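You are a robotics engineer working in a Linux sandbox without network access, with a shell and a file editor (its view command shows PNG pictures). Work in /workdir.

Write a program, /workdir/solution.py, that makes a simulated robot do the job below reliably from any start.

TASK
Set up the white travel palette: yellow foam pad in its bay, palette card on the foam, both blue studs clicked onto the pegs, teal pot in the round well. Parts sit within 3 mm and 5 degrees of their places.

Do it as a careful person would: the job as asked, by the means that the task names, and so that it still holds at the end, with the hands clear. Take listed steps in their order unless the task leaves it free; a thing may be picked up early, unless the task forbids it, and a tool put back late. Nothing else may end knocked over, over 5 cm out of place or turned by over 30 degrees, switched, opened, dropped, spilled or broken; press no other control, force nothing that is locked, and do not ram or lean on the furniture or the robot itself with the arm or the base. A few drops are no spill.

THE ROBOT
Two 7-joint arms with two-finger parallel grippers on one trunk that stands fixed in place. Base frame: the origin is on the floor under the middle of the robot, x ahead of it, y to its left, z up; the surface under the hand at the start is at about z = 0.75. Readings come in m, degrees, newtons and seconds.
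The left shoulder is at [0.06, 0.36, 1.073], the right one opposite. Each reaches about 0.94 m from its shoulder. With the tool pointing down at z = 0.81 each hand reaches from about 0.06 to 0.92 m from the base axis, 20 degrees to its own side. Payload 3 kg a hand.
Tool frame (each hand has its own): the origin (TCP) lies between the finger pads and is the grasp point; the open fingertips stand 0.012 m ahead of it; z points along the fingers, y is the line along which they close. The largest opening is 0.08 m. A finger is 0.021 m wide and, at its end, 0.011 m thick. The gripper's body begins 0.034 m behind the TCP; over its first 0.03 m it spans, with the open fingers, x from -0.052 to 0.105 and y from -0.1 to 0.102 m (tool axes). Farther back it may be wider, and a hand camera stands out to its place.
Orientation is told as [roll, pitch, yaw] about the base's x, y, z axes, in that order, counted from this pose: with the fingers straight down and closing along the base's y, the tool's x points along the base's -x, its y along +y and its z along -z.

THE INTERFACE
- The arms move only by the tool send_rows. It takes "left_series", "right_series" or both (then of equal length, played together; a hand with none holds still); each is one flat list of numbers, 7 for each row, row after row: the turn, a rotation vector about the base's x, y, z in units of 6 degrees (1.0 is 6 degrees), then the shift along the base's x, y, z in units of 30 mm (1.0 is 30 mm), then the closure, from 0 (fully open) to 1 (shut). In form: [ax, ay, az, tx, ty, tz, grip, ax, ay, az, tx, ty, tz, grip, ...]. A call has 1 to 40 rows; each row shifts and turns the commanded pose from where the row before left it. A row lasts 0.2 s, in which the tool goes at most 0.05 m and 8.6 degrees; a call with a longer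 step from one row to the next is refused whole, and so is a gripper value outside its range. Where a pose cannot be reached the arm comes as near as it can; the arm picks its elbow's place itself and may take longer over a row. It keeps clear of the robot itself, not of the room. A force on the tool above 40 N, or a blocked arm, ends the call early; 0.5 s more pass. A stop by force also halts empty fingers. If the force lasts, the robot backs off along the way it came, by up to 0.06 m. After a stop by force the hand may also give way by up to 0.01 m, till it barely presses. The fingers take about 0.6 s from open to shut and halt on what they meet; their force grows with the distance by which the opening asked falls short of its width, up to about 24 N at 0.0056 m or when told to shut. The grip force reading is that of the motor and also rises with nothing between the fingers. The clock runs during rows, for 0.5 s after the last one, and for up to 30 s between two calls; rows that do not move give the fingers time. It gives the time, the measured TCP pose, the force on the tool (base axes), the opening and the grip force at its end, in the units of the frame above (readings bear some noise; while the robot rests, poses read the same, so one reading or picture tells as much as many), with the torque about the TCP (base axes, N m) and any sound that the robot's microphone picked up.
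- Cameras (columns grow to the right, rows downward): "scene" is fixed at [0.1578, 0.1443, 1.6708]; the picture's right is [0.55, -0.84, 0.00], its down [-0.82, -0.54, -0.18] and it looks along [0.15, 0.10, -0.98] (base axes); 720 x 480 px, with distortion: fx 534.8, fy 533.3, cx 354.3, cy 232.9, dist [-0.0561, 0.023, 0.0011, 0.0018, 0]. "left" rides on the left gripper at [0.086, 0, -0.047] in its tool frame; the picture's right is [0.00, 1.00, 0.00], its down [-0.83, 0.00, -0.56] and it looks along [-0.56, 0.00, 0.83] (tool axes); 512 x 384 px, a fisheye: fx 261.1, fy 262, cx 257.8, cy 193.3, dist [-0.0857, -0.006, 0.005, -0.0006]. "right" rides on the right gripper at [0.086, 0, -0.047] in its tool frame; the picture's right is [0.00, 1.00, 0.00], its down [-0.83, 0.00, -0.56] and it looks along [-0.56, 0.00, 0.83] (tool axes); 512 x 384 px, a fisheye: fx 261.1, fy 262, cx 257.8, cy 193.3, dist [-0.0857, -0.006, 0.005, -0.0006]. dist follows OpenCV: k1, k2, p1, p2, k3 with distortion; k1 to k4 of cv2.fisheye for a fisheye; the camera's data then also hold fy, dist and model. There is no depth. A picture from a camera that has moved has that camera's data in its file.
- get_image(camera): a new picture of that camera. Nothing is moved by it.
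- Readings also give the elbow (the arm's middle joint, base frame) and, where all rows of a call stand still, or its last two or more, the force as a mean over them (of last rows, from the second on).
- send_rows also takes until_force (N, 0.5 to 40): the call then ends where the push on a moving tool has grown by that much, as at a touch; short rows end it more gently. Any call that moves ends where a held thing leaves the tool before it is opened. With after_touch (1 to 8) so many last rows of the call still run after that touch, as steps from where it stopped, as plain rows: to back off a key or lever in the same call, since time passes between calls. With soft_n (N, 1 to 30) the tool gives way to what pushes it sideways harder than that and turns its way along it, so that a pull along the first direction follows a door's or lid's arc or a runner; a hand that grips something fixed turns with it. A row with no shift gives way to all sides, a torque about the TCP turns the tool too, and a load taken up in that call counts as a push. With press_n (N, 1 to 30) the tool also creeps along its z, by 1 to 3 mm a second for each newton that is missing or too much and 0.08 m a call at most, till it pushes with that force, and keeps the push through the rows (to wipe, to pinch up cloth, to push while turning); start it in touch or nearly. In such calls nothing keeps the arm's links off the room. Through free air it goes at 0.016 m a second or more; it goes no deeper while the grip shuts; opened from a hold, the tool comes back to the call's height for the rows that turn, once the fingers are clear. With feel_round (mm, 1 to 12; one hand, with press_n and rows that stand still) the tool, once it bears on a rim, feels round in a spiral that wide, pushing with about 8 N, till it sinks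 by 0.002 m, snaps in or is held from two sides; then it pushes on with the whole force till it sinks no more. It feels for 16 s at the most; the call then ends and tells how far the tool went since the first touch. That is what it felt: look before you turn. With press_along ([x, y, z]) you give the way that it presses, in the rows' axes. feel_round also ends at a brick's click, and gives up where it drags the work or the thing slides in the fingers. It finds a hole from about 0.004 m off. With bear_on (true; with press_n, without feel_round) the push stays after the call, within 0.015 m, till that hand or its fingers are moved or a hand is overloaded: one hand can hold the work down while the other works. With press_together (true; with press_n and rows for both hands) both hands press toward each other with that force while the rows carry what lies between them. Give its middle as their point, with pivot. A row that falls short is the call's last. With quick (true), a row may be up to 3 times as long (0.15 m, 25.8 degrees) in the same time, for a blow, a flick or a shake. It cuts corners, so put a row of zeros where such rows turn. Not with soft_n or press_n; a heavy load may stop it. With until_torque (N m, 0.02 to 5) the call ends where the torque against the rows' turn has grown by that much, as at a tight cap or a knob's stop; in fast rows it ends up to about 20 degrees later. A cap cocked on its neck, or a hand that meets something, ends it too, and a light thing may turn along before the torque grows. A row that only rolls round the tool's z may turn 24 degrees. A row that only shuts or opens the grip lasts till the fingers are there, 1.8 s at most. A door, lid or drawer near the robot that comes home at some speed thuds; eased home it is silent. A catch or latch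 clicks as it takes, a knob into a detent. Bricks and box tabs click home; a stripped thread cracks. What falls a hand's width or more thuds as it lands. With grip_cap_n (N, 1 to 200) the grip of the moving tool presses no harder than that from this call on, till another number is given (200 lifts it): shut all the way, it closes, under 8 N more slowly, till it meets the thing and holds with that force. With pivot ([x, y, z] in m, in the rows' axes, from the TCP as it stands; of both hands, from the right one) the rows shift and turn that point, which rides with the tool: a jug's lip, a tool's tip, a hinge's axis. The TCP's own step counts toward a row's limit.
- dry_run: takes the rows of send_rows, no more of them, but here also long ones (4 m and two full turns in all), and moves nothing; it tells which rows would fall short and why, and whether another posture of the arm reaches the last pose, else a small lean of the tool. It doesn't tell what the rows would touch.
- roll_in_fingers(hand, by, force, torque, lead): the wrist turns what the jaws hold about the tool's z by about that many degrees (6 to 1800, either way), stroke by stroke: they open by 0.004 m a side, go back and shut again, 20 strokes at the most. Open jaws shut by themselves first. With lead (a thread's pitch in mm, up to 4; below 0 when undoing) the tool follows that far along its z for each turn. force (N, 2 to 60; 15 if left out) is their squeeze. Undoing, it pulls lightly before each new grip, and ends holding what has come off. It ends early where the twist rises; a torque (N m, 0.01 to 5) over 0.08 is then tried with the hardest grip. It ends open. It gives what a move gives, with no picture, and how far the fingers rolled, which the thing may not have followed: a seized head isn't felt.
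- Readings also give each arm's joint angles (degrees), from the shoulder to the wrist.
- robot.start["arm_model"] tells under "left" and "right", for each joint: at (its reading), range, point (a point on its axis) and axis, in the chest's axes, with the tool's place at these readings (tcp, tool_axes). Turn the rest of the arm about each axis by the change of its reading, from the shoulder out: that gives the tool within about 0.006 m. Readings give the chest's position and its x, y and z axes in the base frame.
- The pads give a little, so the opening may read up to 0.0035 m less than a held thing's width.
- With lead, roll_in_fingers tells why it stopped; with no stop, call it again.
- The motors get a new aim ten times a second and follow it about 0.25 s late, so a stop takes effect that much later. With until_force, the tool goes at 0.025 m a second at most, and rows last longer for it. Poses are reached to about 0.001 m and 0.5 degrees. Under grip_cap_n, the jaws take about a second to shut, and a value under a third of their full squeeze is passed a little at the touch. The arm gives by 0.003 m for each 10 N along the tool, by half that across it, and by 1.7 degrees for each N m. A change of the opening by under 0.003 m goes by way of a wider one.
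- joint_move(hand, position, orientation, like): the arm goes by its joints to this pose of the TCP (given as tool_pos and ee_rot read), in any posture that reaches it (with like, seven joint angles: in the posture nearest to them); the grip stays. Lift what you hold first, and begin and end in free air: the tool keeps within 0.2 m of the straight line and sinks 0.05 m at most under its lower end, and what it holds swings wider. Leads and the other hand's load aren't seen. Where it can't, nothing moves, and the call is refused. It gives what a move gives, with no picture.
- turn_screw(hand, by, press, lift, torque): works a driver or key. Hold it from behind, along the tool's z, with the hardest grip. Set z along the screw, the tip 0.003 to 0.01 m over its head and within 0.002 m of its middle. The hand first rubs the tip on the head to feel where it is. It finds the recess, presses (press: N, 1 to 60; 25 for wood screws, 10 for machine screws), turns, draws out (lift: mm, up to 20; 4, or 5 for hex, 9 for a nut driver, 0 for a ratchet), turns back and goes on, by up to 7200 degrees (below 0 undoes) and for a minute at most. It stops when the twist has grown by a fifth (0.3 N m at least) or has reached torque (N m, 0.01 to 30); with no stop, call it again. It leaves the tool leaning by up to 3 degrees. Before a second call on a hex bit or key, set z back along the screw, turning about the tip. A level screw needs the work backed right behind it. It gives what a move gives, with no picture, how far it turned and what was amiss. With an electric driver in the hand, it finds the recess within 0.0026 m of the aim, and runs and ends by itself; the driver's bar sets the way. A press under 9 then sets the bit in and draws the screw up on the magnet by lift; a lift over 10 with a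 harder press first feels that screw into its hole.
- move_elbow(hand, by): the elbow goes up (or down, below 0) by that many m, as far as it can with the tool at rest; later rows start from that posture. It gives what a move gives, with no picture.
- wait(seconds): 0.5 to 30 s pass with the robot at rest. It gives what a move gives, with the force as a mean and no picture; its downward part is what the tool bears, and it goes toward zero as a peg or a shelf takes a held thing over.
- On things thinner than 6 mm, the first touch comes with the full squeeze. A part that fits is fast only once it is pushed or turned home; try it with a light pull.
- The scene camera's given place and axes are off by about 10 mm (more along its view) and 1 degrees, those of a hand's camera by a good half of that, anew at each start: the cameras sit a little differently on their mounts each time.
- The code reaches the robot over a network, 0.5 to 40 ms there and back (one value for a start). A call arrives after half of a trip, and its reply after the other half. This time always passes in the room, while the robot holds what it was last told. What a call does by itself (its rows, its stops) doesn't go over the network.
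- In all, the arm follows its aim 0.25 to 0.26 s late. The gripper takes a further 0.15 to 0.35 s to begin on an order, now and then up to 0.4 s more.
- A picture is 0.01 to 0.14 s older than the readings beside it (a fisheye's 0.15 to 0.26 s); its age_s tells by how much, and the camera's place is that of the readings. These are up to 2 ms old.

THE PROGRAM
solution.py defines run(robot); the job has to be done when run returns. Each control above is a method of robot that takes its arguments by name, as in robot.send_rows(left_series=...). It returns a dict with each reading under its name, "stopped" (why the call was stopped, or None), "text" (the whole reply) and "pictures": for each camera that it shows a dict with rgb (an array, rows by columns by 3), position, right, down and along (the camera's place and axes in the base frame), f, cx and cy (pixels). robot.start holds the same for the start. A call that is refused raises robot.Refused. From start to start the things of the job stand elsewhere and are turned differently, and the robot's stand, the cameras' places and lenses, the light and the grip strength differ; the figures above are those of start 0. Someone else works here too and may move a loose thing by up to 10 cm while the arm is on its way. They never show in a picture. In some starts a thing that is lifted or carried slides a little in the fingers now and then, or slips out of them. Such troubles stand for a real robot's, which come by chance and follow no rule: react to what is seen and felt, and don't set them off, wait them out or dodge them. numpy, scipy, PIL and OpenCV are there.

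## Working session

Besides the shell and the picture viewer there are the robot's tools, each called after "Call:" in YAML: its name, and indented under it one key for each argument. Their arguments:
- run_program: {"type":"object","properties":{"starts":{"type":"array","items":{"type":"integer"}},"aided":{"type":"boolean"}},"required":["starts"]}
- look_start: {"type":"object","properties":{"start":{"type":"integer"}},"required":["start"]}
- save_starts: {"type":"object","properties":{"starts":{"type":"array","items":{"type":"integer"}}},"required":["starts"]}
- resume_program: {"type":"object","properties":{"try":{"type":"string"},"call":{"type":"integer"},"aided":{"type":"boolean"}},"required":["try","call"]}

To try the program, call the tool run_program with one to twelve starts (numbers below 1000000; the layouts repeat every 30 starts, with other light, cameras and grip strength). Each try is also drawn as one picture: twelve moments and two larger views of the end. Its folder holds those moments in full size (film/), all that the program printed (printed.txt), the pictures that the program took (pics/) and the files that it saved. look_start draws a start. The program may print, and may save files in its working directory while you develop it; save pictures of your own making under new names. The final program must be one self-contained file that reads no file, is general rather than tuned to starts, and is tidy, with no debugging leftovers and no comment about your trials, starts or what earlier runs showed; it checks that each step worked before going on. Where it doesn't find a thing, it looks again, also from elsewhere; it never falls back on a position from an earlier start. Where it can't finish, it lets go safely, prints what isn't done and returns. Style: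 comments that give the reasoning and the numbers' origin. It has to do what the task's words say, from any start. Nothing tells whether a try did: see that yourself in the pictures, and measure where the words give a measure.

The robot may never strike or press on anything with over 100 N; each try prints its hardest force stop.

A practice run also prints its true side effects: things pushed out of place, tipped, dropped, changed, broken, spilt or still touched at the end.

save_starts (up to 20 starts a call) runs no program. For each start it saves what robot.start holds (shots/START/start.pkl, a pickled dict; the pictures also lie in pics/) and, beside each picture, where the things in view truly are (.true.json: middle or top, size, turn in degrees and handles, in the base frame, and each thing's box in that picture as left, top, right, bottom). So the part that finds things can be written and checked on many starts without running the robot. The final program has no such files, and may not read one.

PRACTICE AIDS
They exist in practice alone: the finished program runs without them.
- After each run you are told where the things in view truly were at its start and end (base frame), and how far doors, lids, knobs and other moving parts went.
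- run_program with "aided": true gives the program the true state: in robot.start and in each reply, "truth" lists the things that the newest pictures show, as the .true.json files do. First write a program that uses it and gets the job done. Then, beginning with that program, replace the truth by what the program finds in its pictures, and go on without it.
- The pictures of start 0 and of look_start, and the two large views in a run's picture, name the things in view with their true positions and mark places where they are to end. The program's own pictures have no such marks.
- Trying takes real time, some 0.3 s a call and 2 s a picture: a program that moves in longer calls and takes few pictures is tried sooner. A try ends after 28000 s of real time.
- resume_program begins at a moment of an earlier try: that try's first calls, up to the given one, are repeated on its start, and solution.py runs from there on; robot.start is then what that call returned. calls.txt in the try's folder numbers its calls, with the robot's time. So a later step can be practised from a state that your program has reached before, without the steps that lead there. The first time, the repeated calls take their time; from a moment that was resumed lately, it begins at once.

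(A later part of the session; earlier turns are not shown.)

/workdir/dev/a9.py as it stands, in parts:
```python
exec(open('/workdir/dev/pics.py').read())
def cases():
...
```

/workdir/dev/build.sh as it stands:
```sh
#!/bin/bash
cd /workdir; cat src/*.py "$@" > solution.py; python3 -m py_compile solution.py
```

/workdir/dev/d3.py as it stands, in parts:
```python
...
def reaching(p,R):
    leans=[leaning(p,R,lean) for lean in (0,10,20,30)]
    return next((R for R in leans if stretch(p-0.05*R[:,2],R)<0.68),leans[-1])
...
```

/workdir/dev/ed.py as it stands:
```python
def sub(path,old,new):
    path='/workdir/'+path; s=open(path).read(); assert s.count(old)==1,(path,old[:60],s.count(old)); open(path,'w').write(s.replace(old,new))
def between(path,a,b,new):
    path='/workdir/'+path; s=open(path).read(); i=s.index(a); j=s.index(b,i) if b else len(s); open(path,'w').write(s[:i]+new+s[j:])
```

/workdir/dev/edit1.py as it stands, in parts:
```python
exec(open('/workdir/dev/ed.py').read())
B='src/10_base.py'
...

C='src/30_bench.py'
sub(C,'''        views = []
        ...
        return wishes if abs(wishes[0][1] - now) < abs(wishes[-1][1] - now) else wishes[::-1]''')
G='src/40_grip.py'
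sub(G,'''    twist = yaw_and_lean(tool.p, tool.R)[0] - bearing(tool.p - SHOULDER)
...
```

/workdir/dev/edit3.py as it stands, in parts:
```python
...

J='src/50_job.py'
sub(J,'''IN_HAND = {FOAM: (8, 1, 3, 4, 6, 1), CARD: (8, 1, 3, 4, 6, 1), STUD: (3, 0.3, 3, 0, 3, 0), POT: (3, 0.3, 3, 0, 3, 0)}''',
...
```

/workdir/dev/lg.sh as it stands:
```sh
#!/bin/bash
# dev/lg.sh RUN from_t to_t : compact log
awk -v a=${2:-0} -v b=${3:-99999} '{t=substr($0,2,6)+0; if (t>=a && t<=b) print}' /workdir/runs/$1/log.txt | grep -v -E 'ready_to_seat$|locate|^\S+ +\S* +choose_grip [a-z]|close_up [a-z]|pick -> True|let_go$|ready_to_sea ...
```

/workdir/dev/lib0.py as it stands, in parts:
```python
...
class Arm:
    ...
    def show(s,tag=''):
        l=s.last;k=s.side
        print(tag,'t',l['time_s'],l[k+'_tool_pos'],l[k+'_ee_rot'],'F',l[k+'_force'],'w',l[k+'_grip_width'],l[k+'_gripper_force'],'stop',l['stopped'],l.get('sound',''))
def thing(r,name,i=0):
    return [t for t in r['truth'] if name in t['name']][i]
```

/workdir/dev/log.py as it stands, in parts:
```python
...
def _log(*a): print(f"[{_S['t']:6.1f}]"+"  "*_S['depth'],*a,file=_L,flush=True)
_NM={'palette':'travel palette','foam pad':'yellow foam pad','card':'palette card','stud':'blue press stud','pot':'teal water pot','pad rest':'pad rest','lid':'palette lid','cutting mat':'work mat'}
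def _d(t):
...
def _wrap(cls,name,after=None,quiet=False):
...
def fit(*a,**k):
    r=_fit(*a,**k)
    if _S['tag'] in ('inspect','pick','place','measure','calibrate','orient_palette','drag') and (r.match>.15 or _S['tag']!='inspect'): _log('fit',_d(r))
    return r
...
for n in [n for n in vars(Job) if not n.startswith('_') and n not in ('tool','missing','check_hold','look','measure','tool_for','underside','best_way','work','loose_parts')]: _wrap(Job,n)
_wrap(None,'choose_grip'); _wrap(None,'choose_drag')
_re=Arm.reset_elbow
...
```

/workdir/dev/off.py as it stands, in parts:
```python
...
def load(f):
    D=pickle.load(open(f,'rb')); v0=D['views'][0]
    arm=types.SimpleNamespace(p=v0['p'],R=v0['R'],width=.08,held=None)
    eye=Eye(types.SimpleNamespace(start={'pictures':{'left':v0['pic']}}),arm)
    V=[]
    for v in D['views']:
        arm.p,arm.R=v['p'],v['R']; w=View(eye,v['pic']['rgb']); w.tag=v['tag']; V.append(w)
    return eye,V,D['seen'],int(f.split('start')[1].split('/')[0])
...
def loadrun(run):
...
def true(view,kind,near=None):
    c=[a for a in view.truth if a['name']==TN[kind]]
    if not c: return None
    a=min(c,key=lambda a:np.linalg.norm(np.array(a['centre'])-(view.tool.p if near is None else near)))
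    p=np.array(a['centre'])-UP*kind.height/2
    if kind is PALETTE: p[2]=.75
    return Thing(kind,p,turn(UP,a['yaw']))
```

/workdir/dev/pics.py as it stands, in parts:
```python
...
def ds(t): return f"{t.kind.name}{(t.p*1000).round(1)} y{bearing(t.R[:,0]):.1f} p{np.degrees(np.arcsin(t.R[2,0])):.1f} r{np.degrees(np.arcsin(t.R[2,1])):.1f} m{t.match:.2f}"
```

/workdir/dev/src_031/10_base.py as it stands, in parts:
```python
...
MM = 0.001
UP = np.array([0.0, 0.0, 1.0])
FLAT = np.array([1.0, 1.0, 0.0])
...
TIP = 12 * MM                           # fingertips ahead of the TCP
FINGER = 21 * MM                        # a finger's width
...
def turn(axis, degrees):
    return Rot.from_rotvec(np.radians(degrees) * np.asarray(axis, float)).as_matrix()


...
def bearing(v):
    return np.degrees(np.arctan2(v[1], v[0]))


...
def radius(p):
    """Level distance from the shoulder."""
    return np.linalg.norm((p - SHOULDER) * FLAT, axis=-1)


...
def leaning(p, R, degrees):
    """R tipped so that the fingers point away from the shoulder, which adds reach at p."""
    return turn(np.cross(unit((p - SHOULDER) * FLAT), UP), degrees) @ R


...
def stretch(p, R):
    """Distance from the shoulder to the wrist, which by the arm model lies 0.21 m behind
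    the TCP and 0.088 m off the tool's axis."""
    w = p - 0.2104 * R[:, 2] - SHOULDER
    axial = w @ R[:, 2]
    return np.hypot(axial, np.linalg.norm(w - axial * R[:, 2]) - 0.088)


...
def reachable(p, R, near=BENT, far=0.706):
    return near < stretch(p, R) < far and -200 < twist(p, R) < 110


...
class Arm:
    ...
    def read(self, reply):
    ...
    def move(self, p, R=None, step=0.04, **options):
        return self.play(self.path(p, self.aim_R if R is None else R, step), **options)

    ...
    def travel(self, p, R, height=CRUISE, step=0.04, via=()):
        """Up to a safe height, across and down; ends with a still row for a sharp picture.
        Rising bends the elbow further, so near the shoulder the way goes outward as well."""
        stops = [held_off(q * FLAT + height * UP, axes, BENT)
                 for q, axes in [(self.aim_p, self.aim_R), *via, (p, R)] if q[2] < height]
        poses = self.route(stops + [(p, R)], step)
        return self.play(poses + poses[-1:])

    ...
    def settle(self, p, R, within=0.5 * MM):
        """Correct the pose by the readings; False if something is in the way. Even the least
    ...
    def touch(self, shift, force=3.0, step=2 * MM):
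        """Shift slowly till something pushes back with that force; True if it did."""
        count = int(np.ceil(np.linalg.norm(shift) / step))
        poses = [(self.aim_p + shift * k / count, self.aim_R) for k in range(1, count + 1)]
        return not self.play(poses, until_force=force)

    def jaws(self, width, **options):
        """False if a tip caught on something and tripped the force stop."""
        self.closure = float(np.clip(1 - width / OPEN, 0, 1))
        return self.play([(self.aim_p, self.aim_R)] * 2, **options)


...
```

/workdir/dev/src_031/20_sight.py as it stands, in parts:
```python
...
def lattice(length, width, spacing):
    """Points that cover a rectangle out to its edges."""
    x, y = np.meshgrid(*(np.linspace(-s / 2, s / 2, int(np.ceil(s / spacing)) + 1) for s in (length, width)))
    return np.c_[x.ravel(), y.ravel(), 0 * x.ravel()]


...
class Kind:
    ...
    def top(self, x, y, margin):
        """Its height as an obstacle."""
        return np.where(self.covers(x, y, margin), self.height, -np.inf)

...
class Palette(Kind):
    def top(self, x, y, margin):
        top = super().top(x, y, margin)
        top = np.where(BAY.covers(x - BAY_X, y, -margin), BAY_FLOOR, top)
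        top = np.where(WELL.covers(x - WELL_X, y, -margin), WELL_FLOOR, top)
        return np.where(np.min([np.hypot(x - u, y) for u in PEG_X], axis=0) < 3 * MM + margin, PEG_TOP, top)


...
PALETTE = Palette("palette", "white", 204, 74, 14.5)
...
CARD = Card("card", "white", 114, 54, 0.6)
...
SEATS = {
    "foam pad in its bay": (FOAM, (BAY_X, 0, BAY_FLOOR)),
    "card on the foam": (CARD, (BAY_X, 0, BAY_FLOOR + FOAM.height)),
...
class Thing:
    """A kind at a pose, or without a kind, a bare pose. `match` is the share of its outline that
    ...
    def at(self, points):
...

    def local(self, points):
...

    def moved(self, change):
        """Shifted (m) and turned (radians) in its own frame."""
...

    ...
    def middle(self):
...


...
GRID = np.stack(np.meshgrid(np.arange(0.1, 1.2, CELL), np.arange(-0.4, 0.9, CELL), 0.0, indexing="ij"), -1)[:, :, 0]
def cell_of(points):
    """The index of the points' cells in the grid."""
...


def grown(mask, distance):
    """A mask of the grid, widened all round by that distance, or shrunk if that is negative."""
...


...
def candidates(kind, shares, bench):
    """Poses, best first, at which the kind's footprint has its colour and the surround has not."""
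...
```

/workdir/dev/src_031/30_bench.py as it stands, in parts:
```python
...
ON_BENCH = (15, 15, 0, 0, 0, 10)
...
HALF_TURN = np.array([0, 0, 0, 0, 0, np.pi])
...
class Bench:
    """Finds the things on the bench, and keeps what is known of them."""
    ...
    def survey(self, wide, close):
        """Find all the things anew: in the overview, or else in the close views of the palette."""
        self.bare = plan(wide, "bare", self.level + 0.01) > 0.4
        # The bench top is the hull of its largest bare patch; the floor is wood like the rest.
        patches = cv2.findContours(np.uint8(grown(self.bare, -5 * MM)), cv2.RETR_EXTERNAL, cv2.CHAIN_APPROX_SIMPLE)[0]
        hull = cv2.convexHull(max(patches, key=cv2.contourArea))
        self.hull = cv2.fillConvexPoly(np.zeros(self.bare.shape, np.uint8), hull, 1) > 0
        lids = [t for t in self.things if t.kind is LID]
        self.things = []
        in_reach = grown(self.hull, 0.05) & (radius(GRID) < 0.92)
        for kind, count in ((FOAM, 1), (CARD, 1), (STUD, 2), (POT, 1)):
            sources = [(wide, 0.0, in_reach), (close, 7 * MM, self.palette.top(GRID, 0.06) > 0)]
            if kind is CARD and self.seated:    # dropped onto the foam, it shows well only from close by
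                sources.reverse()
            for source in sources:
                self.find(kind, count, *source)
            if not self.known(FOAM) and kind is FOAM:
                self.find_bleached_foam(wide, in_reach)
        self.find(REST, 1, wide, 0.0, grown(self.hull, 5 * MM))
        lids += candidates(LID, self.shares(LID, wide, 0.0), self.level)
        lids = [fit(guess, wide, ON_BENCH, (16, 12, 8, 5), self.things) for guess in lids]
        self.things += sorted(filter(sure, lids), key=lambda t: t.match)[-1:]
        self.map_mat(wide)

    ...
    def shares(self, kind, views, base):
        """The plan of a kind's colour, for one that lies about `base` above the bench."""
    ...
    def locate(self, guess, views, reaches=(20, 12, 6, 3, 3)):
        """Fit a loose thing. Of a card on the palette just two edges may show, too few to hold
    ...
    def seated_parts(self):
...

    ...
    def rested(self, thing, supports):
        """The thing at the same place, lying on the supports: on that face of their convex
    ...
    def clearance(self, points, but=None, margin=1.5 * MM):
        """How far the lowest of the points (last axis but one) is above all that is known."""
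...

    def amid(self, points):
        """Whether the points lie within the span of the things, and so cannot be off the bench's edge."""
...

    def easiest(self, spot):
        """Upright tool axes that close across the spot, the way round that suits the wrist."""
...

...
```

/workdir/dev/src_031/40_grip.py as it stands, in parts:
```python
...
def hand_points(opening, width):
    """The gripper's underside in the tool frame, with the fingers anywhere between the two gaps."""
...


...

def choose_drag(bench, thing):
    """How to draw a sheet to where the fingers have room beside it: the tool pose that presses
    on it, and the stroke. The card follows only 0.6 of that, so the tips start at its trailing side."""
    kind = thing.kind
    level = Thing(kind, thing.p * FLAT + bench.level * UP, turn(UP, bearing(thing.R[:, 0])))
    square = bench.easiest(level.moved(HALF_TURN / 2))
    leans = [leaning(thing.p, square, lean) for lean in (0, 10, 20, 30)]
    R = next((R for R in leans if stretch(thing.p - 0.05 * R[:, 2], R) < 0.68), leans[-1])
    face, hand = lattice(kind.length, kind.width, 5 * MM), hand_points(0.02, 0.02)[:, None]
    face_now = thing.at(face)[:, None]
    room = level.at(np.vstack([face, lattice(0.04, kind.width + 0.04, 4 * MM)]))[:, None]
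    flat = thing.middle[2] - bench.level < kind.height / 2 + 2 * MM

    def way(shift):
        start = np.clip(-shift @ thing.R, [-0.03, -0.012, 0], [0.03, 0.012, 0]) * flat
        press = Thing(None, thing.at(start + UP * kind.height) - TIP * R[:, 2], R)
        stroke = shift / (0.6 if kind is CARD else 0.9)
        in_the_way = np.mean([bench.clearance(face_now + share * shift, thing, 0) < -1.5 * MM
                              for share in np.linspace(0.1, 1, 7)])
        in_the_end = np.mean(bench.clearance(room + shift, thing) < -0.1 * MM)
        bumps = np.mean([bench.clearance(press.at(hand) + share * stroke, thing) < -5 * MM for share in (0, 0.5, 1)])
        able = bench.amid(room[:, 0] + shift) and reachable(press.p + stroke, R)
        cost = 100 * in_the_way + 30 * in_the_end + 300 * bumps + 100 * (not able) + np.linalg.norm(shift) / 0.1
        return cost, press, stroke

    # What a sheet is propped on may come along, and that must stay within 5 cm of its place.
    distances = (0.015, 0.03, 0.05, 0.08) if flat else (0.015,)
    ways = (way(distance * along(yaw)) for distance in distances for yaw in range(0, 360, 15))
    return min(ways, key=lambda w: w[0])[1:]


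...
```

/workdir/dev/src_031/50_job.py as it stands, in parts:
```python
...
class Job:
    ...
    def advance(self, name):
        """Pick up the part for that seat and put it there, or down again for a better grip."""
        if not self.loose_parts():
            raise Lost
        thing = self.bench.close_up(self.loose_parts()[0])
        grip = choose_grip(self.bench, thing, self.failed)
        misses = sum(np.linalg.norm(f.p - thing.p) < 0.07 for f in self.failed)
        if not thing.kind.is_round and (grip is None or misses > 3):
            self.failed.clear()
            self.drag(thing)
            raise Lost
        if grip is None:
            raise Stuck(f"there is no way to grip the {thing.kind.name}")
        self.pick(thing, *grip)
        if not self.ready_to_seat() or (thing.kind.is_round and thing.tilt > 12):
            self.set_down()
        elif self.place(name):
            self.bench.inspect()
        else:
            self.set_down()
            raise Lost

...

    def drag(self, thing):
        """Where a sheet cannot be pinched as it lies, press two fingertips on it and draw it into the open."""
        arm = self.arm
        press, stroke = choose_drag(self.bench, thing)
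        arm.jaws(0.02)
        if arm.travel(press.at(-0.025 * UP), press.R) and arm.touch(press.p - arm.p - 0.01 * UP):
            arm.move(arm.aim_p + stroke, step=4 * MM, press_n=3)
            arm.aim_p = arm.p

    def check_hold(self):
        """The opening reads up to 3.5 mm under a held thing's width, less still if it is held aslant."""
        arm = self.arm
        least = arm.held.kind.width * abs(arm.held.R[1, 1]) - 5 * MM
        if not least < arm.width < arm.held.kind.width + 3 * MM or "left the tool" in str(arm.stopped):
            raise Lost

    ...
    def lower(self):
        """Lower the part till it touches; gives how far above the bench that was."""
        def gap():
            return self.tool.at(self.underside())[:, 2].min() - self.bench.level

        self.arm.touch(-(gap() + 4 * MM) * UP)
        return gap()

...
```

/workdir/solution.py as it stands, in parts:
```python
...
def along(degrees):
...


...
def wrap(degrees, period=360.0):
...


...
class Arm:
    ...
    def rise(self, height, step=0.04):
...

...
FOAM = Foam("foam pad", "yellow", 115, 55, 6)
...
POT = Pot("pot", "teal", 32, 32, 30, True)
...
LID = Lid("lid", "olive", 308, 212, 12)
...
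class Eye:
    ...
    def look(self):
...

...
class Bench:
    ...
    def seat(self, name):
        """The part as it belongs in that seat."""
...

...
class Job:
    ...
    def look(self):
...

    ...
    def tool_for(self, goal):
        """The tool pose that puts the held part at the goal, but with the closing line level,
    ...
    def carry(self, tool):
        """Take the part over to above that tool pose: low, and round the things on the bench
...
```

```bash
cd /workdir && for s in 334 340; do grep -B3 -A2 -E "tool passed|was blocked" runs/032_start$s/log.txt | sed 's/  */ /g; s/ERR\[[^]]*\]//' | cut -c1-200; echo; done; dev/lg.sh 032_start354 600 785 | grep -E "\* |jaws|FAILED" | cut -c1-160
```

```text
[ 571.3] === checkpoint call 294
[ 571.3] advance card on the foam
[ 571.3] close_up card[862. 324.3 769.2] y91.7 p1.3 r-3.7 m0.71  0.7
[ 584.8] * stopped in row 9 (left hand): the arm was blocked (hand on something o [721.8 81.2 944.6] [-0.3, 0.0, 0.2] w 79.8
[ 589.9] * stopped in row 9 (left hand): the arm was blocked (hand on something o [720. 63.7 943.6] [-0.9, 0.2, 0.5] w 79.8
[ 594.4] * stopped in row 10 (left hand): the arm was blocked (hand on something [713.4 69. 945.4] [0.3, 0.2, 0.0] w 79.8
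[ 597.0] !! Lost in views no view is in reach
[ 597.0] let_go
--
[ 940.9] fit card[459.1 -9.9 794.6] y89.7 p-2.8 r-2.3 m0.76  -0.3
[ 940.9] held [-43.8 -0.1 8.4] [ 1.4 -2.9] w 53.3
[ 940.9] lower
[ 945.9] * stopped in row 22 (left hand): the force on the tool passed its limit [460.4 34.3 762.4] [0.3, -0.1, 1.6] w 53.3
[ 945.9] lower -> 0.0
[ 945.9] let_go

[ 967.8] #### PUSH up tool[507.5 163. 761.9] yaw -9 lean 0.0 st 0.413 [19.5 -3.1 0. ] edge over tips 20.9 card[546.5 156.8 760.4] y81.1 p-0.0 r-22.7 m0.88  0.1
[1002.8] jaws 20.0 -> 19.8 at [569.3 168.3 852.5] [-0.4 -0.2 0.3]
[1009.7] * stopped in row 19 (left hand): the force on the tool changed by as muc [509.1 162.1 762.1] [-0.5, 0.4, 0.7] w 19.8
[1011.0] * stopped in row 4 (left hand): the force on the tool passed its limit a [512.4 160.9 762.5] [0.7, 0.6, 0.4] w 19.8
[1013.0] picture 138
[1013.0] #### AFTER up hit True z 0.6 [ 51.5 -50.6 10.1] tilt 21 yaw -0 palette moved [ 0.3 -0.2]

[632.9] * touch [594.7 309.4 761.9] [0.3, -0.3, 0.2] w 65.8
[634.8] jaws 50.0 -> 53.1 at [594. 309. 761.9] [0.1 -0.2 0.4]
[635.7] jaws 0 -> 53.1 at [594. 309. 761.9] [0.3 0.3 0. ]
[636.9] * stopped in row 4 (left hand): the held thing left the tool; the comman [594.1 308.9 769.9] [-0.9, 0.4, -0.6] w 44.8
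[636.9] #### pick FAILED card[593.1 293.5 750.3] y85.1 p-0.3 r-0.0 m0.96 ERR[0.1 0.5 0.6] 0.1
[705.5] * touch [598.4 323. 761.9] [0.7, -0.9, 0.7] w 65.7
[707.4] jaws 50.0 -> 53.5 at [598.2 323.2 762.1] [-0.3 0.3 0.4]
[708.3] jaws 0 -> 53.5 at [598.2 323.2 762.1] [-0.3 -0.4 0.4]
[709.5] * stopped in row 4 (left hand): the held thing left the tool; the comman [598.9 324.3 769.7] [-0.4, -0.4, 0.7] w 45.1
[709.5] #### pick FAILED card[594.1 295.6 750.5] y81.0 p-0.0 r0.1 m0.97 ERR[0.1 -0.4 0.8] -0.0
[778.8] * touch [600.1 320. 761.8] [0.1, -0.2, -0.6] w 66.6
[781.0] jaws 50.0 -> 53.5 at [600.1 319.9 761.9] [-0.3 1.4 1.4]
[781.9] jaws 0 -> 53.5 at [600.1 319.9 761.9] [-0.1 0.3 -0.6]
[783.0] * stopped in row 4 (left hand): the held thing left the tool; the comman [599.9 320.2 768.7] [0.0, -0.5, 0.4] w 45.2
[783.0] #### pick FAILED card[595.4 296.7 750.6] y78.6 p-0.1 r0.1 m0.98 ERR[0.4 -0.3 0.9] -0.4
```

```bash
cd /workdir && cat > /tmp/t2.py <<'EOF'
import json,glob,numpy as np
R=[]
for n in range(30):
    T={}
    for f in glob.glob(f'/workdir/shots/{n}/**/*.true.json',recursive=True):
        j=json.load(open(f)); j=j if isinstance(j,list) else j.get('things',j)
        for a in j: T.setdefault(a['name'],set()).add(tuple(a['centre'][:2]))
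    if 'travel palette' not in T: continue
    p=np.array(list(T['travel palette'])[0])
    for k in ('yellow foam pad','palette card','blue press stud','teal water pot'):
        for c in T.get(k,()): R.append(np.array(c)-p)
R=np.array(R); print(len(R),R.min(0),R.max(0),np.linalg.norm(R,axis=1).max())
EOF
python3 /tmp/t2.py; ls shots/0 | head; cat runs/03*/log.txt | grep -c . ; dev/lg.sh 032_start334 504 700 | grep -vE "pictures|fit palette|let_go|lid|mat|rest|stud|pot" | cut -c1-170
```

```text
148 [-0.084 -0.244] [0.236 0.334] 0.339092907622675
pics
start.pkl
5523
[504.9] picture 81
[504.9] #### LAID [-25. -44. 0.] -6 [-25.8 -42.8 12. ] tilt 22 yaw -6 palette moved [-0.6 -0.3]
[504.9] !! Lost in hover 
[507.4] search
[518.0] seated ['foam pad in it']
[535.5] survey
[553.8] seated ['foam pad in it']
[571.3] survey
[571.3] card[862. 324.3 769.2] y91.7 p1.3 r-3.7 m0.71 ERR[546.9 200.3 7.5] 0.7
[571.3] === checkpoint call 294
[571.3] advance card on the foam
[584.8] * stopped in row 9 (left hand): the arm was blocked (hand on something o [721.8 81.2 944.6] [-0.3, 0.0, 0.2] w 79.8
[589.9] * stopped in row 9 (left hand): the arm was blocked (hand on something o [720. 63.7 943.6] [-0.9, 0.2, 0.5] w 79.8
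[594.4] * stopped in row 10 (left hand): the arm was blocked (hand on something [713.4 69. 945.4] [0.3, 0.2, 0.0] w 79.8
[597.0] !! Lost in views no view is in reach
[599.0] search
[608.9] seated ['foam pad in it']
[626.4] survey
[647.7] seated ['foam pad in it']
[665.5] survey
[665.5] card[314.4 123.5 762.3] y91.5 p2.2 r-21.1 m1.00 ERR[-0.7 -0.6 0.6] 0.5
[665.5] === checkpoint call 338
[665.5] advance card on the foam
[685.0] close_up -> card[314.5 123.6 762. ] y91.5 p2.1 r-21.6 m1.00 ERR[-0.6 -0.5 0.3] 0.5
[685.0] choose_grip -> (tool[312.1 143.2 770.6] yaw -89 lean 12.6 st 0.239, 60.0)
```

```bash
cd /workdir && grep -n "pictures" runs/032_start334/log.txt | awk -F'[][]' '$2+0>504 && $2+0<670' | cut -c1-60; cat > dev/h2.py <<'EOF'
exec(open('/workdir/dev/pics.py').read())
V=loadrun('032_start334'); b=Bench(V[0].eye.arm,V[0].eye); b.arm.held=None
close,wide=V[82:85],V[85:91]
b.palette=fit(true(close[0],PALETTE),close,ON_BENCH,(6,3,3)); b.seated=['foam pad in its bay']
ims=[]
for views,base in((close,.007),(wide,0)):
    sh=b.shares(CARD,views,base); i,j=cell_of(b.palette.p)
    ims.append(cv2.resize(np.uint8(np.nan_to_num(sh,nan=.3)*255)[i-48:i+48,j-64:j+64][::-1,::-1],None,fx=4,fy=4,interpolation=0)[...,None].repeat(3,2))
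    for g in candidates(CARD,np.where(b.palette.top(GRID,.06)>0,sh,0),.75):
        r=b.rested(g,[b.palette]+b.seated_parts()); f=b.locate(r,views); print(base,ds(g),'|',ds(r),'|',ds(f),round(f.evidence))
show([v.rgb.astype(np.uint8) for v in close]+ims+[wide[1].rgb.astype(np.uint8)],3)
EOF
python3 dev/h2.py
```

```text
277:[ 518.0]     pictures 82 .. 84
280:[ 535.5]   pictures 85 .. 90
289:[ 553.8]     pictures 91 .. 93
292:[ 571.3]   pictures 94 .. 99
311:[ 608.9]     pictures 100 .. 102
314:[ 626.4]   pictures 103 .. 108
323:[ 647.7]     pictures 109 .. 111
326:[ 665.5]   pictures 112 .. 117
0.007 card[300.  212.5 750. ] y42.1 p0.0 r0.0 m0.48 | card[300.  212.5 758.7] y42.1 p-0.0 r-17.9 m0.48 | card[286.9 205.4 768.1] y25.0 p21.3 r-15.0 m0.13 -24
0.007 card[300.  122.5 750. ] y77.2 p0.0 r0.0 m0.45 | card[300.  122.5 759.9] y77.6 p4.1 r-11.8 m0.45 | card[305.4 123.5 757.3] y79.5 p3.1 r-9.1 m0.22 -5
0.007 card[287.5 160.  750. ] y98.2 p0.0 r0.0 m0.42 | card[287.5 160.  750. ] y98.2 p0.0 r0.0 m0.42 | card[299.  162.9 759.2] y93.3 p-13.7 r-0.2 m0.19 -10
0.007 card[337.5 217.5 750. ] y147.4 p0.0 r0.0 m0.32 | card[337.5 217.5 765.3] y148.4 p-6.1 r18.1 m0.32 | card[333.9 216.5 769.2] y146.7 p3.9 r34.3 m0.14 -15
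0 card[340.  237.5 750. ] y7.0 p0.0 r0.0 m0.54 | card[340.  237.5 750. ] y7.0 p0.0 r0.0 m0.54 | card[313.  219.9 736.3] y9.0 p-1.3 r-8.3 m0.32 18
0 card[307.5 122.5 750. ] y91.2 p0.0 r0.0 m0.49 | card[307.5 122.5 760.3] y91.5 p1.6 r-17.6 m0.49 | card[306.3 123.3 760.9] y85.1 p5.0 r-7.8 m0.60 95
0 card[307.5 205.  750. ] y91.2 p0.0 r0.0 m0.44 | card[307.5 205.  762.4] y91.2 p0.0 r-24.7 m0.44 | card[288.2 182.5 773.3] y121.1 p-8.6 r-21.2 m0.15 -27
0 card[305. 160. 750.] y91.2 p0.0 r0.0 m0.40 | card[305.  160.  760.7] y91.5 p1.7 r-18.3 m0.40 | card[305.6 147.5 772.6] y76.7 p-7.7 r3.0 m0.26 1
```

View /workdir/dev/v.png

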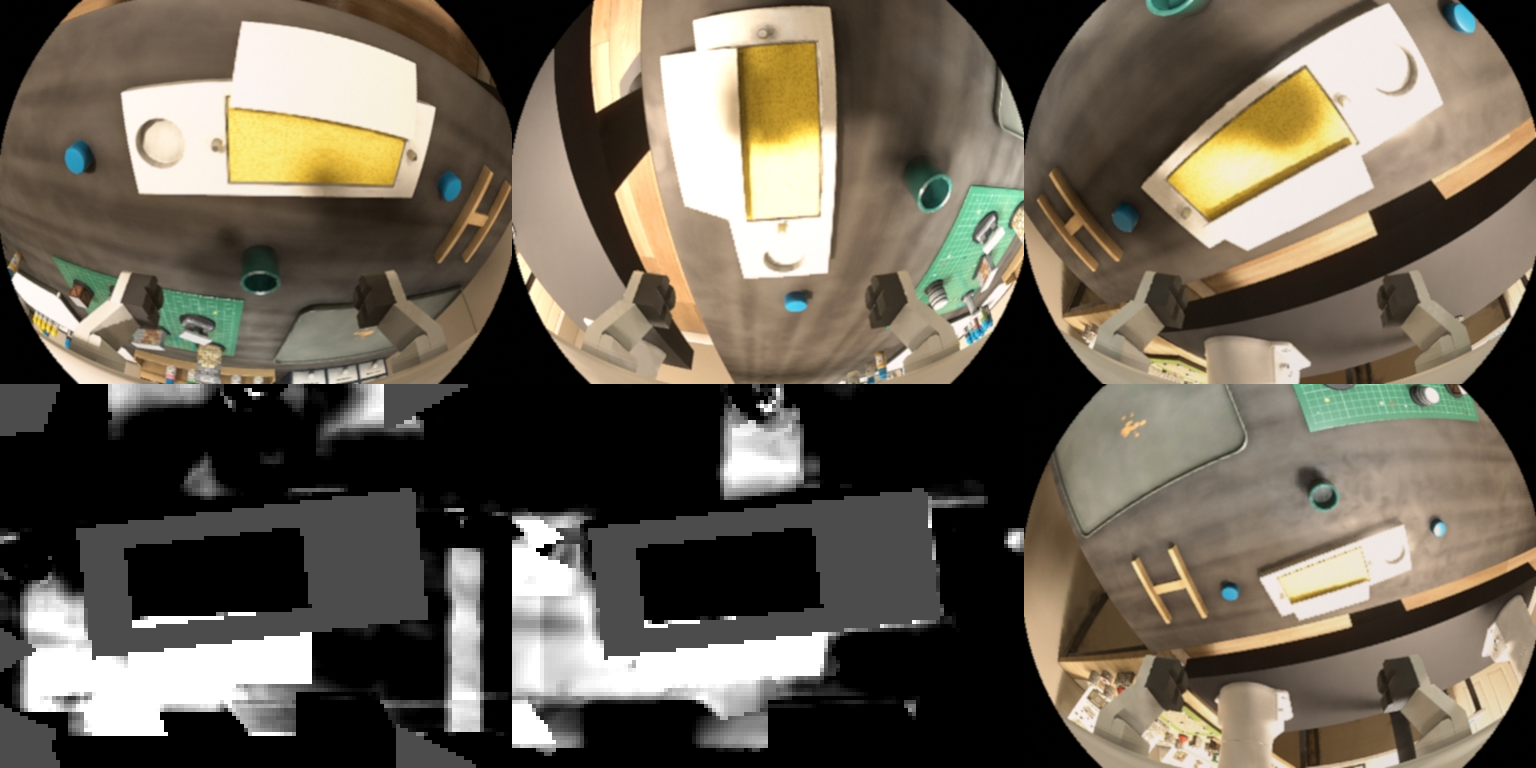

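```bash
cd /workdir && cat > dev/h3.py <<'EOF'
exec(open('/workdir/dev/pics.py').read())
V=loadrun('032_start334'); b=Bench(V[0].eye.arm,V[0].eye); b.arm.held=None
b.palette=fit(true(V[82],PALETTE),V[82:85],ON_BENCH,(6,3,3)); b.seated=['foam pad in its bay']
for a,c in ((85,91),(94,100),(103,109)):
    views=V[a:c]; sh=b.shares(CARD,views,0)
    for g in candidates(CARD,np.where(b.palette.top(GRID,.3)>0,sh,0),.75):
        f=g; out=[]
        for _ in range(3):
            f=b.locate(b.rested(f,[b.palette]+b.seated_parts()),views); out.append(ds(f)[4:])
        print(a,' | '.join(out))
EOF
python3 dev/h3.py
```

```text
85 [257.5 295.9 751.7] y80.8 p9.0 r-21.3 m0.55 | [261.  301.9 755.1] y88.4 p1.6 r-22.1 m0.54 | [261.2 302.5 755.2] y88.8 p1.2 r-22.1 m0.54
85 [409.7 360.9 772.1] y176.3 p0.9 r20.6 m0.36 | [411.9 362.3 756.2] y176.2 p0.1 r-15.9 m0.33 | [411.3 360.6 763.8] y176.2 p0.5 r1.2 m0.32
85 [109.6 374.2 729.5] y131.9 p-0.0 r-29.6 m0.38 | [101.3 375.9 746.4] y127.4 p8.8 r15.8 m0.29 | [ 95.8 380.  746.3] y125.9 p12.8 r17.2 m0.29
85 [306.3 123.3 760.9] y85.1 p5.0 r-7.8 m0.60 | [304.3 123.  759.2] y84.0 p5.5 r-8.7 m0.61 | [293.4 124.3 765.1] y84.1 p2.4 r32.4 m0.39
94 [314.1 289.  750.3] y-0.8 p1.2 r0.5 m0.37 | [326.2 293.2 762.3] y-0.7 p3.8 r0.3 m0.34 | [321.9 298.4 756.8] y-10.9 p3.0 r8.2 m0.36
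94 [652.5  21.5 756.2] y-3.0 p-5.3 r-2.8 m0.25 | [653.5  23.2 761.6] y-12.9 p-15.2 r8.7 m0.29 | [652.8  19.5 761.3] y-19.1 p-15.2 r11.5 m0.32
94 [344.2 -31.2 768.9] y170.9 p-0.5 r-18.1 m0.27 | [339.4 -33.6 761.6] y175.8 p-0.6 r-5.3 m0.23 | [341.1 -36.7 765.5] y179.0 p-1.1 r-9.7 m0.23
94 [246.9 138.7 741.8] y85.9 p3.8 r-35.0 m0.33 | [268.  139.5 737.6] y78.2 p8.5 r-0.8 m0.48 | [268.1 139.6 737.5] y78.6 p8.2 r-1.1 m0.50
103 [250.8 297.6 745.7] y85.7 p4.2 r-21.0 m0.56 | [254.3 298.8 749.3] y87.4 p2.6 r-20.5 m0.52 | [260.5 300.7 755.3] y89.3 p0.7 r-20.6 m0.53
103 [414.7 357.  755.9] y-176.8 p-8.2 r1.1 m0.21 | [433.  356.1 762.1] y-176.5 p-33.9 r8.9 m0.23 | [455.8 358.6 759.8] y175.4 p-2.6 r-10.4 m0.31
103 [305.7 123.5 760.5] y83.9 p6.0 r-8.2 m0.59 | [290.6 128.6 760.2] y64.7 p3.0 r4.1 m0.25 | [297.4 126.4 770. ] y67.5 p18.4 r23.9 m0.43
103 [ 97.8 377.4 748. ] y121.2 p13.7 r16.1 m0.25 | [ 89.8 386.4 745.4] y129.4 p13.3 r13.2 m0.29 | [ 81.  400.4 737.7] y134.2 p3.3 r-18.0 m0.39
```

```bash
cd /workdir && cat > /tmp/e1.py <<'EOF'
exec(open('/workdir/dev/ed.py').read())
sub('src/30_bench.py','''        in_reach = grown(self.hull, 0.05) & (radius(GRID) < 0.92)
''','''        # The parts lie up to 0.24 m behind the palette, or 0.1 m more after a shove. Farther back
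        # there is pale clutter, and things tall enough for the arm to meet.
        in_reach = grown(self.hull, 0.05) & (radius(GRID) < 0.92) & (GRID[..., 0] < self.palette.p[0] + 0.38)
''')
between('src/40_grip.py','def choose_drag(','    face, hand = lattice','''def reaching(p, R):
    """R, leaned as far as it takes to reach p and 5 cm above it."""
    leans = [leaning(p, R, lean) for lean in (0, 10, 20, 30)]
    return next((R for R in leans if stretch(p - 0.05 * R[:, 2], R) < 0.68), leans[-1])


def choose_push(bench, thing):
    """How to push a leaning sheet off its prop: the tool pose behind its upper edge, as low as
    the tips can pass, and the stroke. That ends at the sheet's middle, which is past the prop.
    None if the tips would pass over the edge."""
    slide = Thing(None, thing.p, turn(UP, bearing(thing.R[:, 2])))      # its x points downhill
    R = reaching(thing.p, bench.easiest(slide))
    face = thing.at(lattice(thing.kind.length, thing.kind.width, 0.05) + UP * thing.kind.height)
    back = 4 * MM - slide.local(face)[:, 0].min()
    stroke = (back + 2 * MM) * slide.R[:, 0]
    hand = (hand_points(0.02, 0.02) - TIP * UP) @ R.T
    swept = np.vstack([hand + share * stroke for share in np.linspace(0, 1, 9)])
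    starts = [slide.at([-back - FINGER / 2, aside * MM, 0]) for aside in (0, 15, -15, 30, -30)]
    starts = [p + (0.7 * MM - bench.clearance(p + swept, thing)) * UP for p in starts]
    tips = min(starts, key=lambda p: round(p[2], 3))
    return (Thing(None, tips - TIP * R[:, 2], R), stroke) if face[:, 2].max() > tips[2] + MM else None


def choose_drag(bench, thing):
    """How to draw a sheet to where the fingers have room beside it: the tool pose that presses
    on it, and the stroke. The card follows only 0.6 of that, so the tips start at its trailing side."""
    kind = thing.kind
    level = Thing(kind, thing.p * FLAT + bench.level * UP, turn(UP, bearing(thing.R[:, 0])))
    R = reaching(thing.p, bench.easiest(level.moved(HALF_TURN / 2)))
''')
between('src/40_grip.py','        able = bench.amid(','    # What a sheet is propped on','''        safe = bench.amid(room[:, 0] + shift)
        able = (safe or firm[cell_of(thing.p + 1.5 * shift)]) and reachable(press.p + stroke, R)
        # Drawn against the palette, the card slides under it and is pinned.
        cost = 300 * (in_the_way + bumps) + 30 * in_the_end + 20 * (not safe) + 100 * (not able)
        return cost + np.linalg.norm(shift) / 0.1, press, stroke

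''')
sub('src/40_grip.py','''    flat = thing.middle[2] - bench.level < kind.height / 2 + 2 * MM
''','''    flat = thing.middle[2] - bench.level < kind.height / 2 + 2 * MM
    firm = grown(bench.bare, -5 * MM)
''')
between('src/50_job.py','        if not thing.kind.is_round and (grip is None','        if grip is None:','''        # A card that leans across its width is caught only one time in five.
        patience = 0 if thing.kind is CARD and abs(thing.R[2, 1]) > np.sin(np.radians(10)) else 3
        if not thing.kind.is_round and (grip is None or misses > patience):
            self.failed.clear()
            self.shift(thing)
            raise Lost
''')
between('src/50_job.py','    def drag(self, thing):','    def check_hold','''    def shift(self, thing):
        """Where a sheet cannot be pinched as it lies, push it off its prop,
        or else press two fingertips on it and draw it into the open."""
        arm = self.arm
        push = thing.tilt > 8 and choose_push(self.bench, thing)
        start, stroke = push or choose_drag(self.bench, thing)
        arm.jaws(0.02)
        if not arm.travel(start.at(-0.025 * UP), start.R):
            return
        if push:
            arm.touch(start.p - arm.p)
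            if arm.settle(start.p, start.R):
                arm.touch(stroke, 4)
        elif arm.touch(start.p - arm.p - 0.01 * UP):
            arm.move(arm.aim_p + stroke, step=4 * MM, press_n=3)
            arm.aim_p = arm.p

''')
sub('src/50_job.py','self.arm.touch(-(gap() + 4 * MM) * UP)','self.arm.touch(-(gap() + 4 * MM) * UP, step=1.2 * MM)')
EOF
cat dev/ed.py; python3 /tmp/e1.py && diff dev/src_031/40_grip.py src/40_grip.py; diff dev/src_031/50_job.py src/50_job.py
```

```text
def sub(path,old,new):
    path='/workdir/'+path; s=open(path).read(); assert s.count(old)==1,(path,old[:60],s.count(old)); open(path,'w').write(s.replace(old,new))
def between(path,a,b,new):
    path='/workdir/'+path; s=open(path).read(); i=s.index(a); j=s.index(b,i) if b else len(s); open(path,'w').write(s[:i]+new+s[j:])
104a105,127
> def reaching(p, R):
>     """R, leaned as far as it takes to reach p and 5 cm above it."""
>     leans = [leaning(p, R, lean) for lean in (0, 10, 20, 30)]
>     return next((R for R in leans if stretch(p - 0.05 * R[:, 2], R) < 0.68), leans[-1])
> 
> 
> def choose_push(bench, thing):
>     """How to push a leaning sheet off its prop: the tool pose behind its upper edge, as low as
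>     the tips can pass, and the stroke. That ends at the sheet's middle, which is past the prop.
>     None if the tips would pass over the edge."""
>     slide = Thing(None, thing.p, turn(UP, bearing(thing.R[:, 2])))      # its x points downhill
>     R = reaching(thing.p, bench.easiest(slide))
>     face = thing.at(lattice(thing.kind.length, thing.kind.width, 0.05) + UP * thing.kind.height)
>     back = 4 * MM - slide.local(face)[:, 0].min()
>     stroke = (back + 2 * MM) * slide.R[:, 0]
>     hand = (hand_points(0.02, 0.02) - TIP * UP) @ R.T
>     swept = np.vstack([hand + share * stroke for share in np.linspace(0, 1, 9)])
>     starts = [slide.at([-back - FINGER / 2, aside * MM, 0]) for aside in (0, 15, -15, 30, -30)]
>     starts = [p + (0.7 * MM - bench.clearance(p + swept, thing)) * UP for p in starts]
>     tips = min(starts, key=lambda p: round(p[2], 3))
>     return (Thing(None, tips - TIP * R[:, 2], R), stroke) if face[:, 2].max() > tips[2] + MM else None
> 
> 
110,112c133
<     square = bench.easiest(level.moved(HALF_TURN / 2))
<     leans = [leaning(thing.p, square, lean) for lean in (0, 10, 20, 30)]
<     R = next((R for R in leans if stretch(thing.p - 0.05 * R[:, 2], R) < 0.68), leans[-1])
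---
>     R = reaching(thing.p, bench.easiest(level.moved(HALF_TURN / 2)))
116a138
>     firm = grown(bench.bare, -5 * MM)
126,128c148,152
<         able = bench.amid(room[:, 0] + shift) and reachable(press.p + stroke, R)
<         cost = 100 * in_the_way + 30 * in_the_end + 300 * bumps + 100 * (not able) + np.linalg.norm(shift) / 0.1
<         return cost, press, stroke
---
>         safe = bench.amid(room[:, 0] + shift)
>         able = (safe or firm[cell_of(thing.p + 1.5 * shift)]) and reachable(press.p + stroke, R)
>         # Drawn against the palette, the card slides under it and is pinned.
>         cost = 300 * (in_the_way + bumps) + 30 * in_the_end + 20 * (not safe) + 100 * (not able)
>         return cost + np.linalg.norm(shift) / 0.1, press, stroke
63c63,65
<         if not thing.kind.is_round and (grip is None or misses > 3):
---
>         # A card that leans across its width is caught only one time in five.
>         patience = 0 if thing.kind is CARD and abs(thing.R[2, 1]) > np.sin(np.radians(10)) else 3
>         if not thing.kind.is_round and (grip is None or misses > patience):
65c67
<             self.drag(thing)
---
>             self.shift(thing)
135,136c137,139
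<     def drag(self, thing):
<         """Where a sheet cannot be pinched as it lies, press two fingertips on it and draw it into the open."""
---
>     def shift(self, thing):
>         """Where a sheet cannot be pinched as it lies, push it off its prop,
>         or else press two fingertips on it and draw it into the open."""
138c141,142
<         press, stroke = choose_drag(self.bench, thing)
---
>         push = thing.tilt > 8 and choose_push(self.bench, thing)
>         start, stroke = push or choose_drag(self.bench, thing)
140c144,150
<         if arm.travel(press.at(-0.025 * UP), press.R) and arm.touch(press.p - arm.p - 0.01 * UP):
---
>         if not arm.travel(start.at(-0.025 * UP), start.R):
>             return
>         if push:
>             arm.touch(start.p - arm.p)
>             if arm.settle(start.p, start.R):
>                 arm.touch(stroke, 4)
>         elif arm.touch(start.p - arm.p - 0.01 * UP):
255c265
<         self.arm.touch(-(gap() + 4 * MM) * UP)
---
>         self.arm.touch(-(gap() + 4 * MM) * UP, step=1.2 * MM)
```

```bash
cd /workdir && cat > /tmp/e2.py <<'EOF'
exec(open('/workdir/dev/ed.py').read())
sub('src/40_grip.py','firm = grown(bench.bare, -5 * MM)','firm = grown(bench.bare & bench.hull, -5 * MM)')
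sub('src/40_grip.py','firm[cell_of(thing.p + 1.5 * shift)]','firm[cell_of(thing.p + stroke)]')
sub('dev/log.py',"_wrap(None,'choose_drag')","_wrap(None,'choose_drag'); _wrap(None,'choose_push')")
EOF
python3 /tmp/e2.py; cat > dev/d4.py <<'EOF'

# experiment: let sheets go on the last stretch of the carry, as a slip would
_rng=np.random.default_rng(); _left={FOAM:1,CARD:4}
def _true(job,name):
    c=[a for a in _S['truth'] if a['name']==name]; p=[a for a in _S['truth'] if a['name']=='travel palette']
    if not c: return 'not in view'
    a=c[0]
    return f"{(job.bench.palette.local(np.array(a['centre']))*1000).round()} tilt {a['tilt']} yaw {wrap(a['yaw']-bearing(job.bench.palette.R[:,0]),180):.0f} pal {((np.array(p[0]['centre'])-job.bench.palette.p)[:2]*1000).round() if p else '?'}"
_hover=Job.hover
def _drop(self,seat):
    k=seat.kind
    if _left.get(k):
        _left[k]-=1; _S['names']=[]
        for _ in range(60):
            r=_rng.uniform(15,75); d=r*MM*along(_rng.uniform(-85,85)); a=_rng.normal(0,r*.35)
            where=seat.moved([0,0,0,0,0,np.radians(a)]); where.p=(seat.p+d)*FLAT+(self.bench.level+.036)*UP
            tool=self.tool_for(where)
            if reachable(tool.p,tool.R): break
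        self.carry(tool); self.arm.touch(tool.p-self.arm.p)
        self.arm.jaws(.075); self.arm.held=None; self.arm.rise(.05); self.eye.look()
        _log('#### DROP',k.name,_true(self,_NM[k.name])); raise Lost
    return _hover(self,seat)
Job.hover=_drop
_shift=Job.shift
def _sh(self,thing):
    _shift(self,thing); self.arm.move(self.arm.aim_p+.05*UP); self.eye.look()
    _log('#### SHIFT','push' if thing.tilt>8 and choose_push(self.bench,thing) else 'drag',_true(self,_NM[thing.kind.name]))
Job.shift=_sh
_pick=Job.pick
def _pk2(self,thing,*a):
    try: _pick(self,thing,*a)
    except Lost: _log('#### pick FAILED',_d(thing)); raise
    _log('#### picked',_d(thing))
Job.pick=_pk2
_miss=Job.missing
Job.missing=lambda s:[n for n in _miss(s) if 'stud' not in n and 'pot' not in n]
EOF
dev/build.sh dev/d4.py dev/log.py; cat > /tmp/t1.py <<'EOF'
import os; os.chdir('/tmp')
G={}; exec(compile(open('/workdir/solution.py').read(),'s','exec'),G); globals().update(G)
b=Bench(None,None); b.palette=Thing(PALETTE,[.622,.19,.75],turn(UP,92)); b.bare=b.hull=GRID[...,0]>.53
far=[Thing(LID,[.9,.36,.75],turn(UP,90)),Thing(POT,[.6,-.03,.75])]
for d,a in ((3,0),(10,0),(20,0),(25,0),(25,40),(-84,0),(-102,0),(28,0)):
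    c=b.rested(Thing(CARD,[.622+.037+d*MM,.175,.76],turn(UP,92+a)),[b.palette]); b.things=[c]+far
    r=c.tilt>8 and G['choose_push'](b,c); print(d,a,round(c.tilt),'push' if r else 'drag',_d(r or G['choose_drag'](b,c)))
EOF
python3 /tmp/t1.py
```

```text
3 0 26 push (tool[623.5 173.7 777.2] yaw 2 lean 0.0 st 0.513, [30.  1.  0.])
10 0 21 push (tool[629.6 173.6 777.2] yaw 2 lean 0.0 st 0.518, [30.9  1.1  0. ])
20 0 17 push (tool[638.9 173.6 777.2] yaw 2 lean 0.0 st 0.527, [31.6  1.1  0. ])
25 0 15 drag (tool[684.2 175.  770. ] yaw 2 lean 0.0 st 0.571, [25.  0.  0.])
25 40 10 push (tool[613.2 172.7 777.2] yaw 2 lean 0.0 st 0.503, [62.4  2.1  0. ])
-84 0 21 push (tool[614.4 176.4 777.2] yaw 2 lean 0.0 st 0.503, [-30.9  -1.1   0. ])
-102 0 0 drag (tool[569.3 167.5 762.6] yaw 2 lean 0.0 st 0.467, [-21.7  12.5   0. ])
28 0 0 drag (tool[675.  175.6 762.6] yaw 2 lean 0.0 st 0.563, [50.  0.  0.])
```

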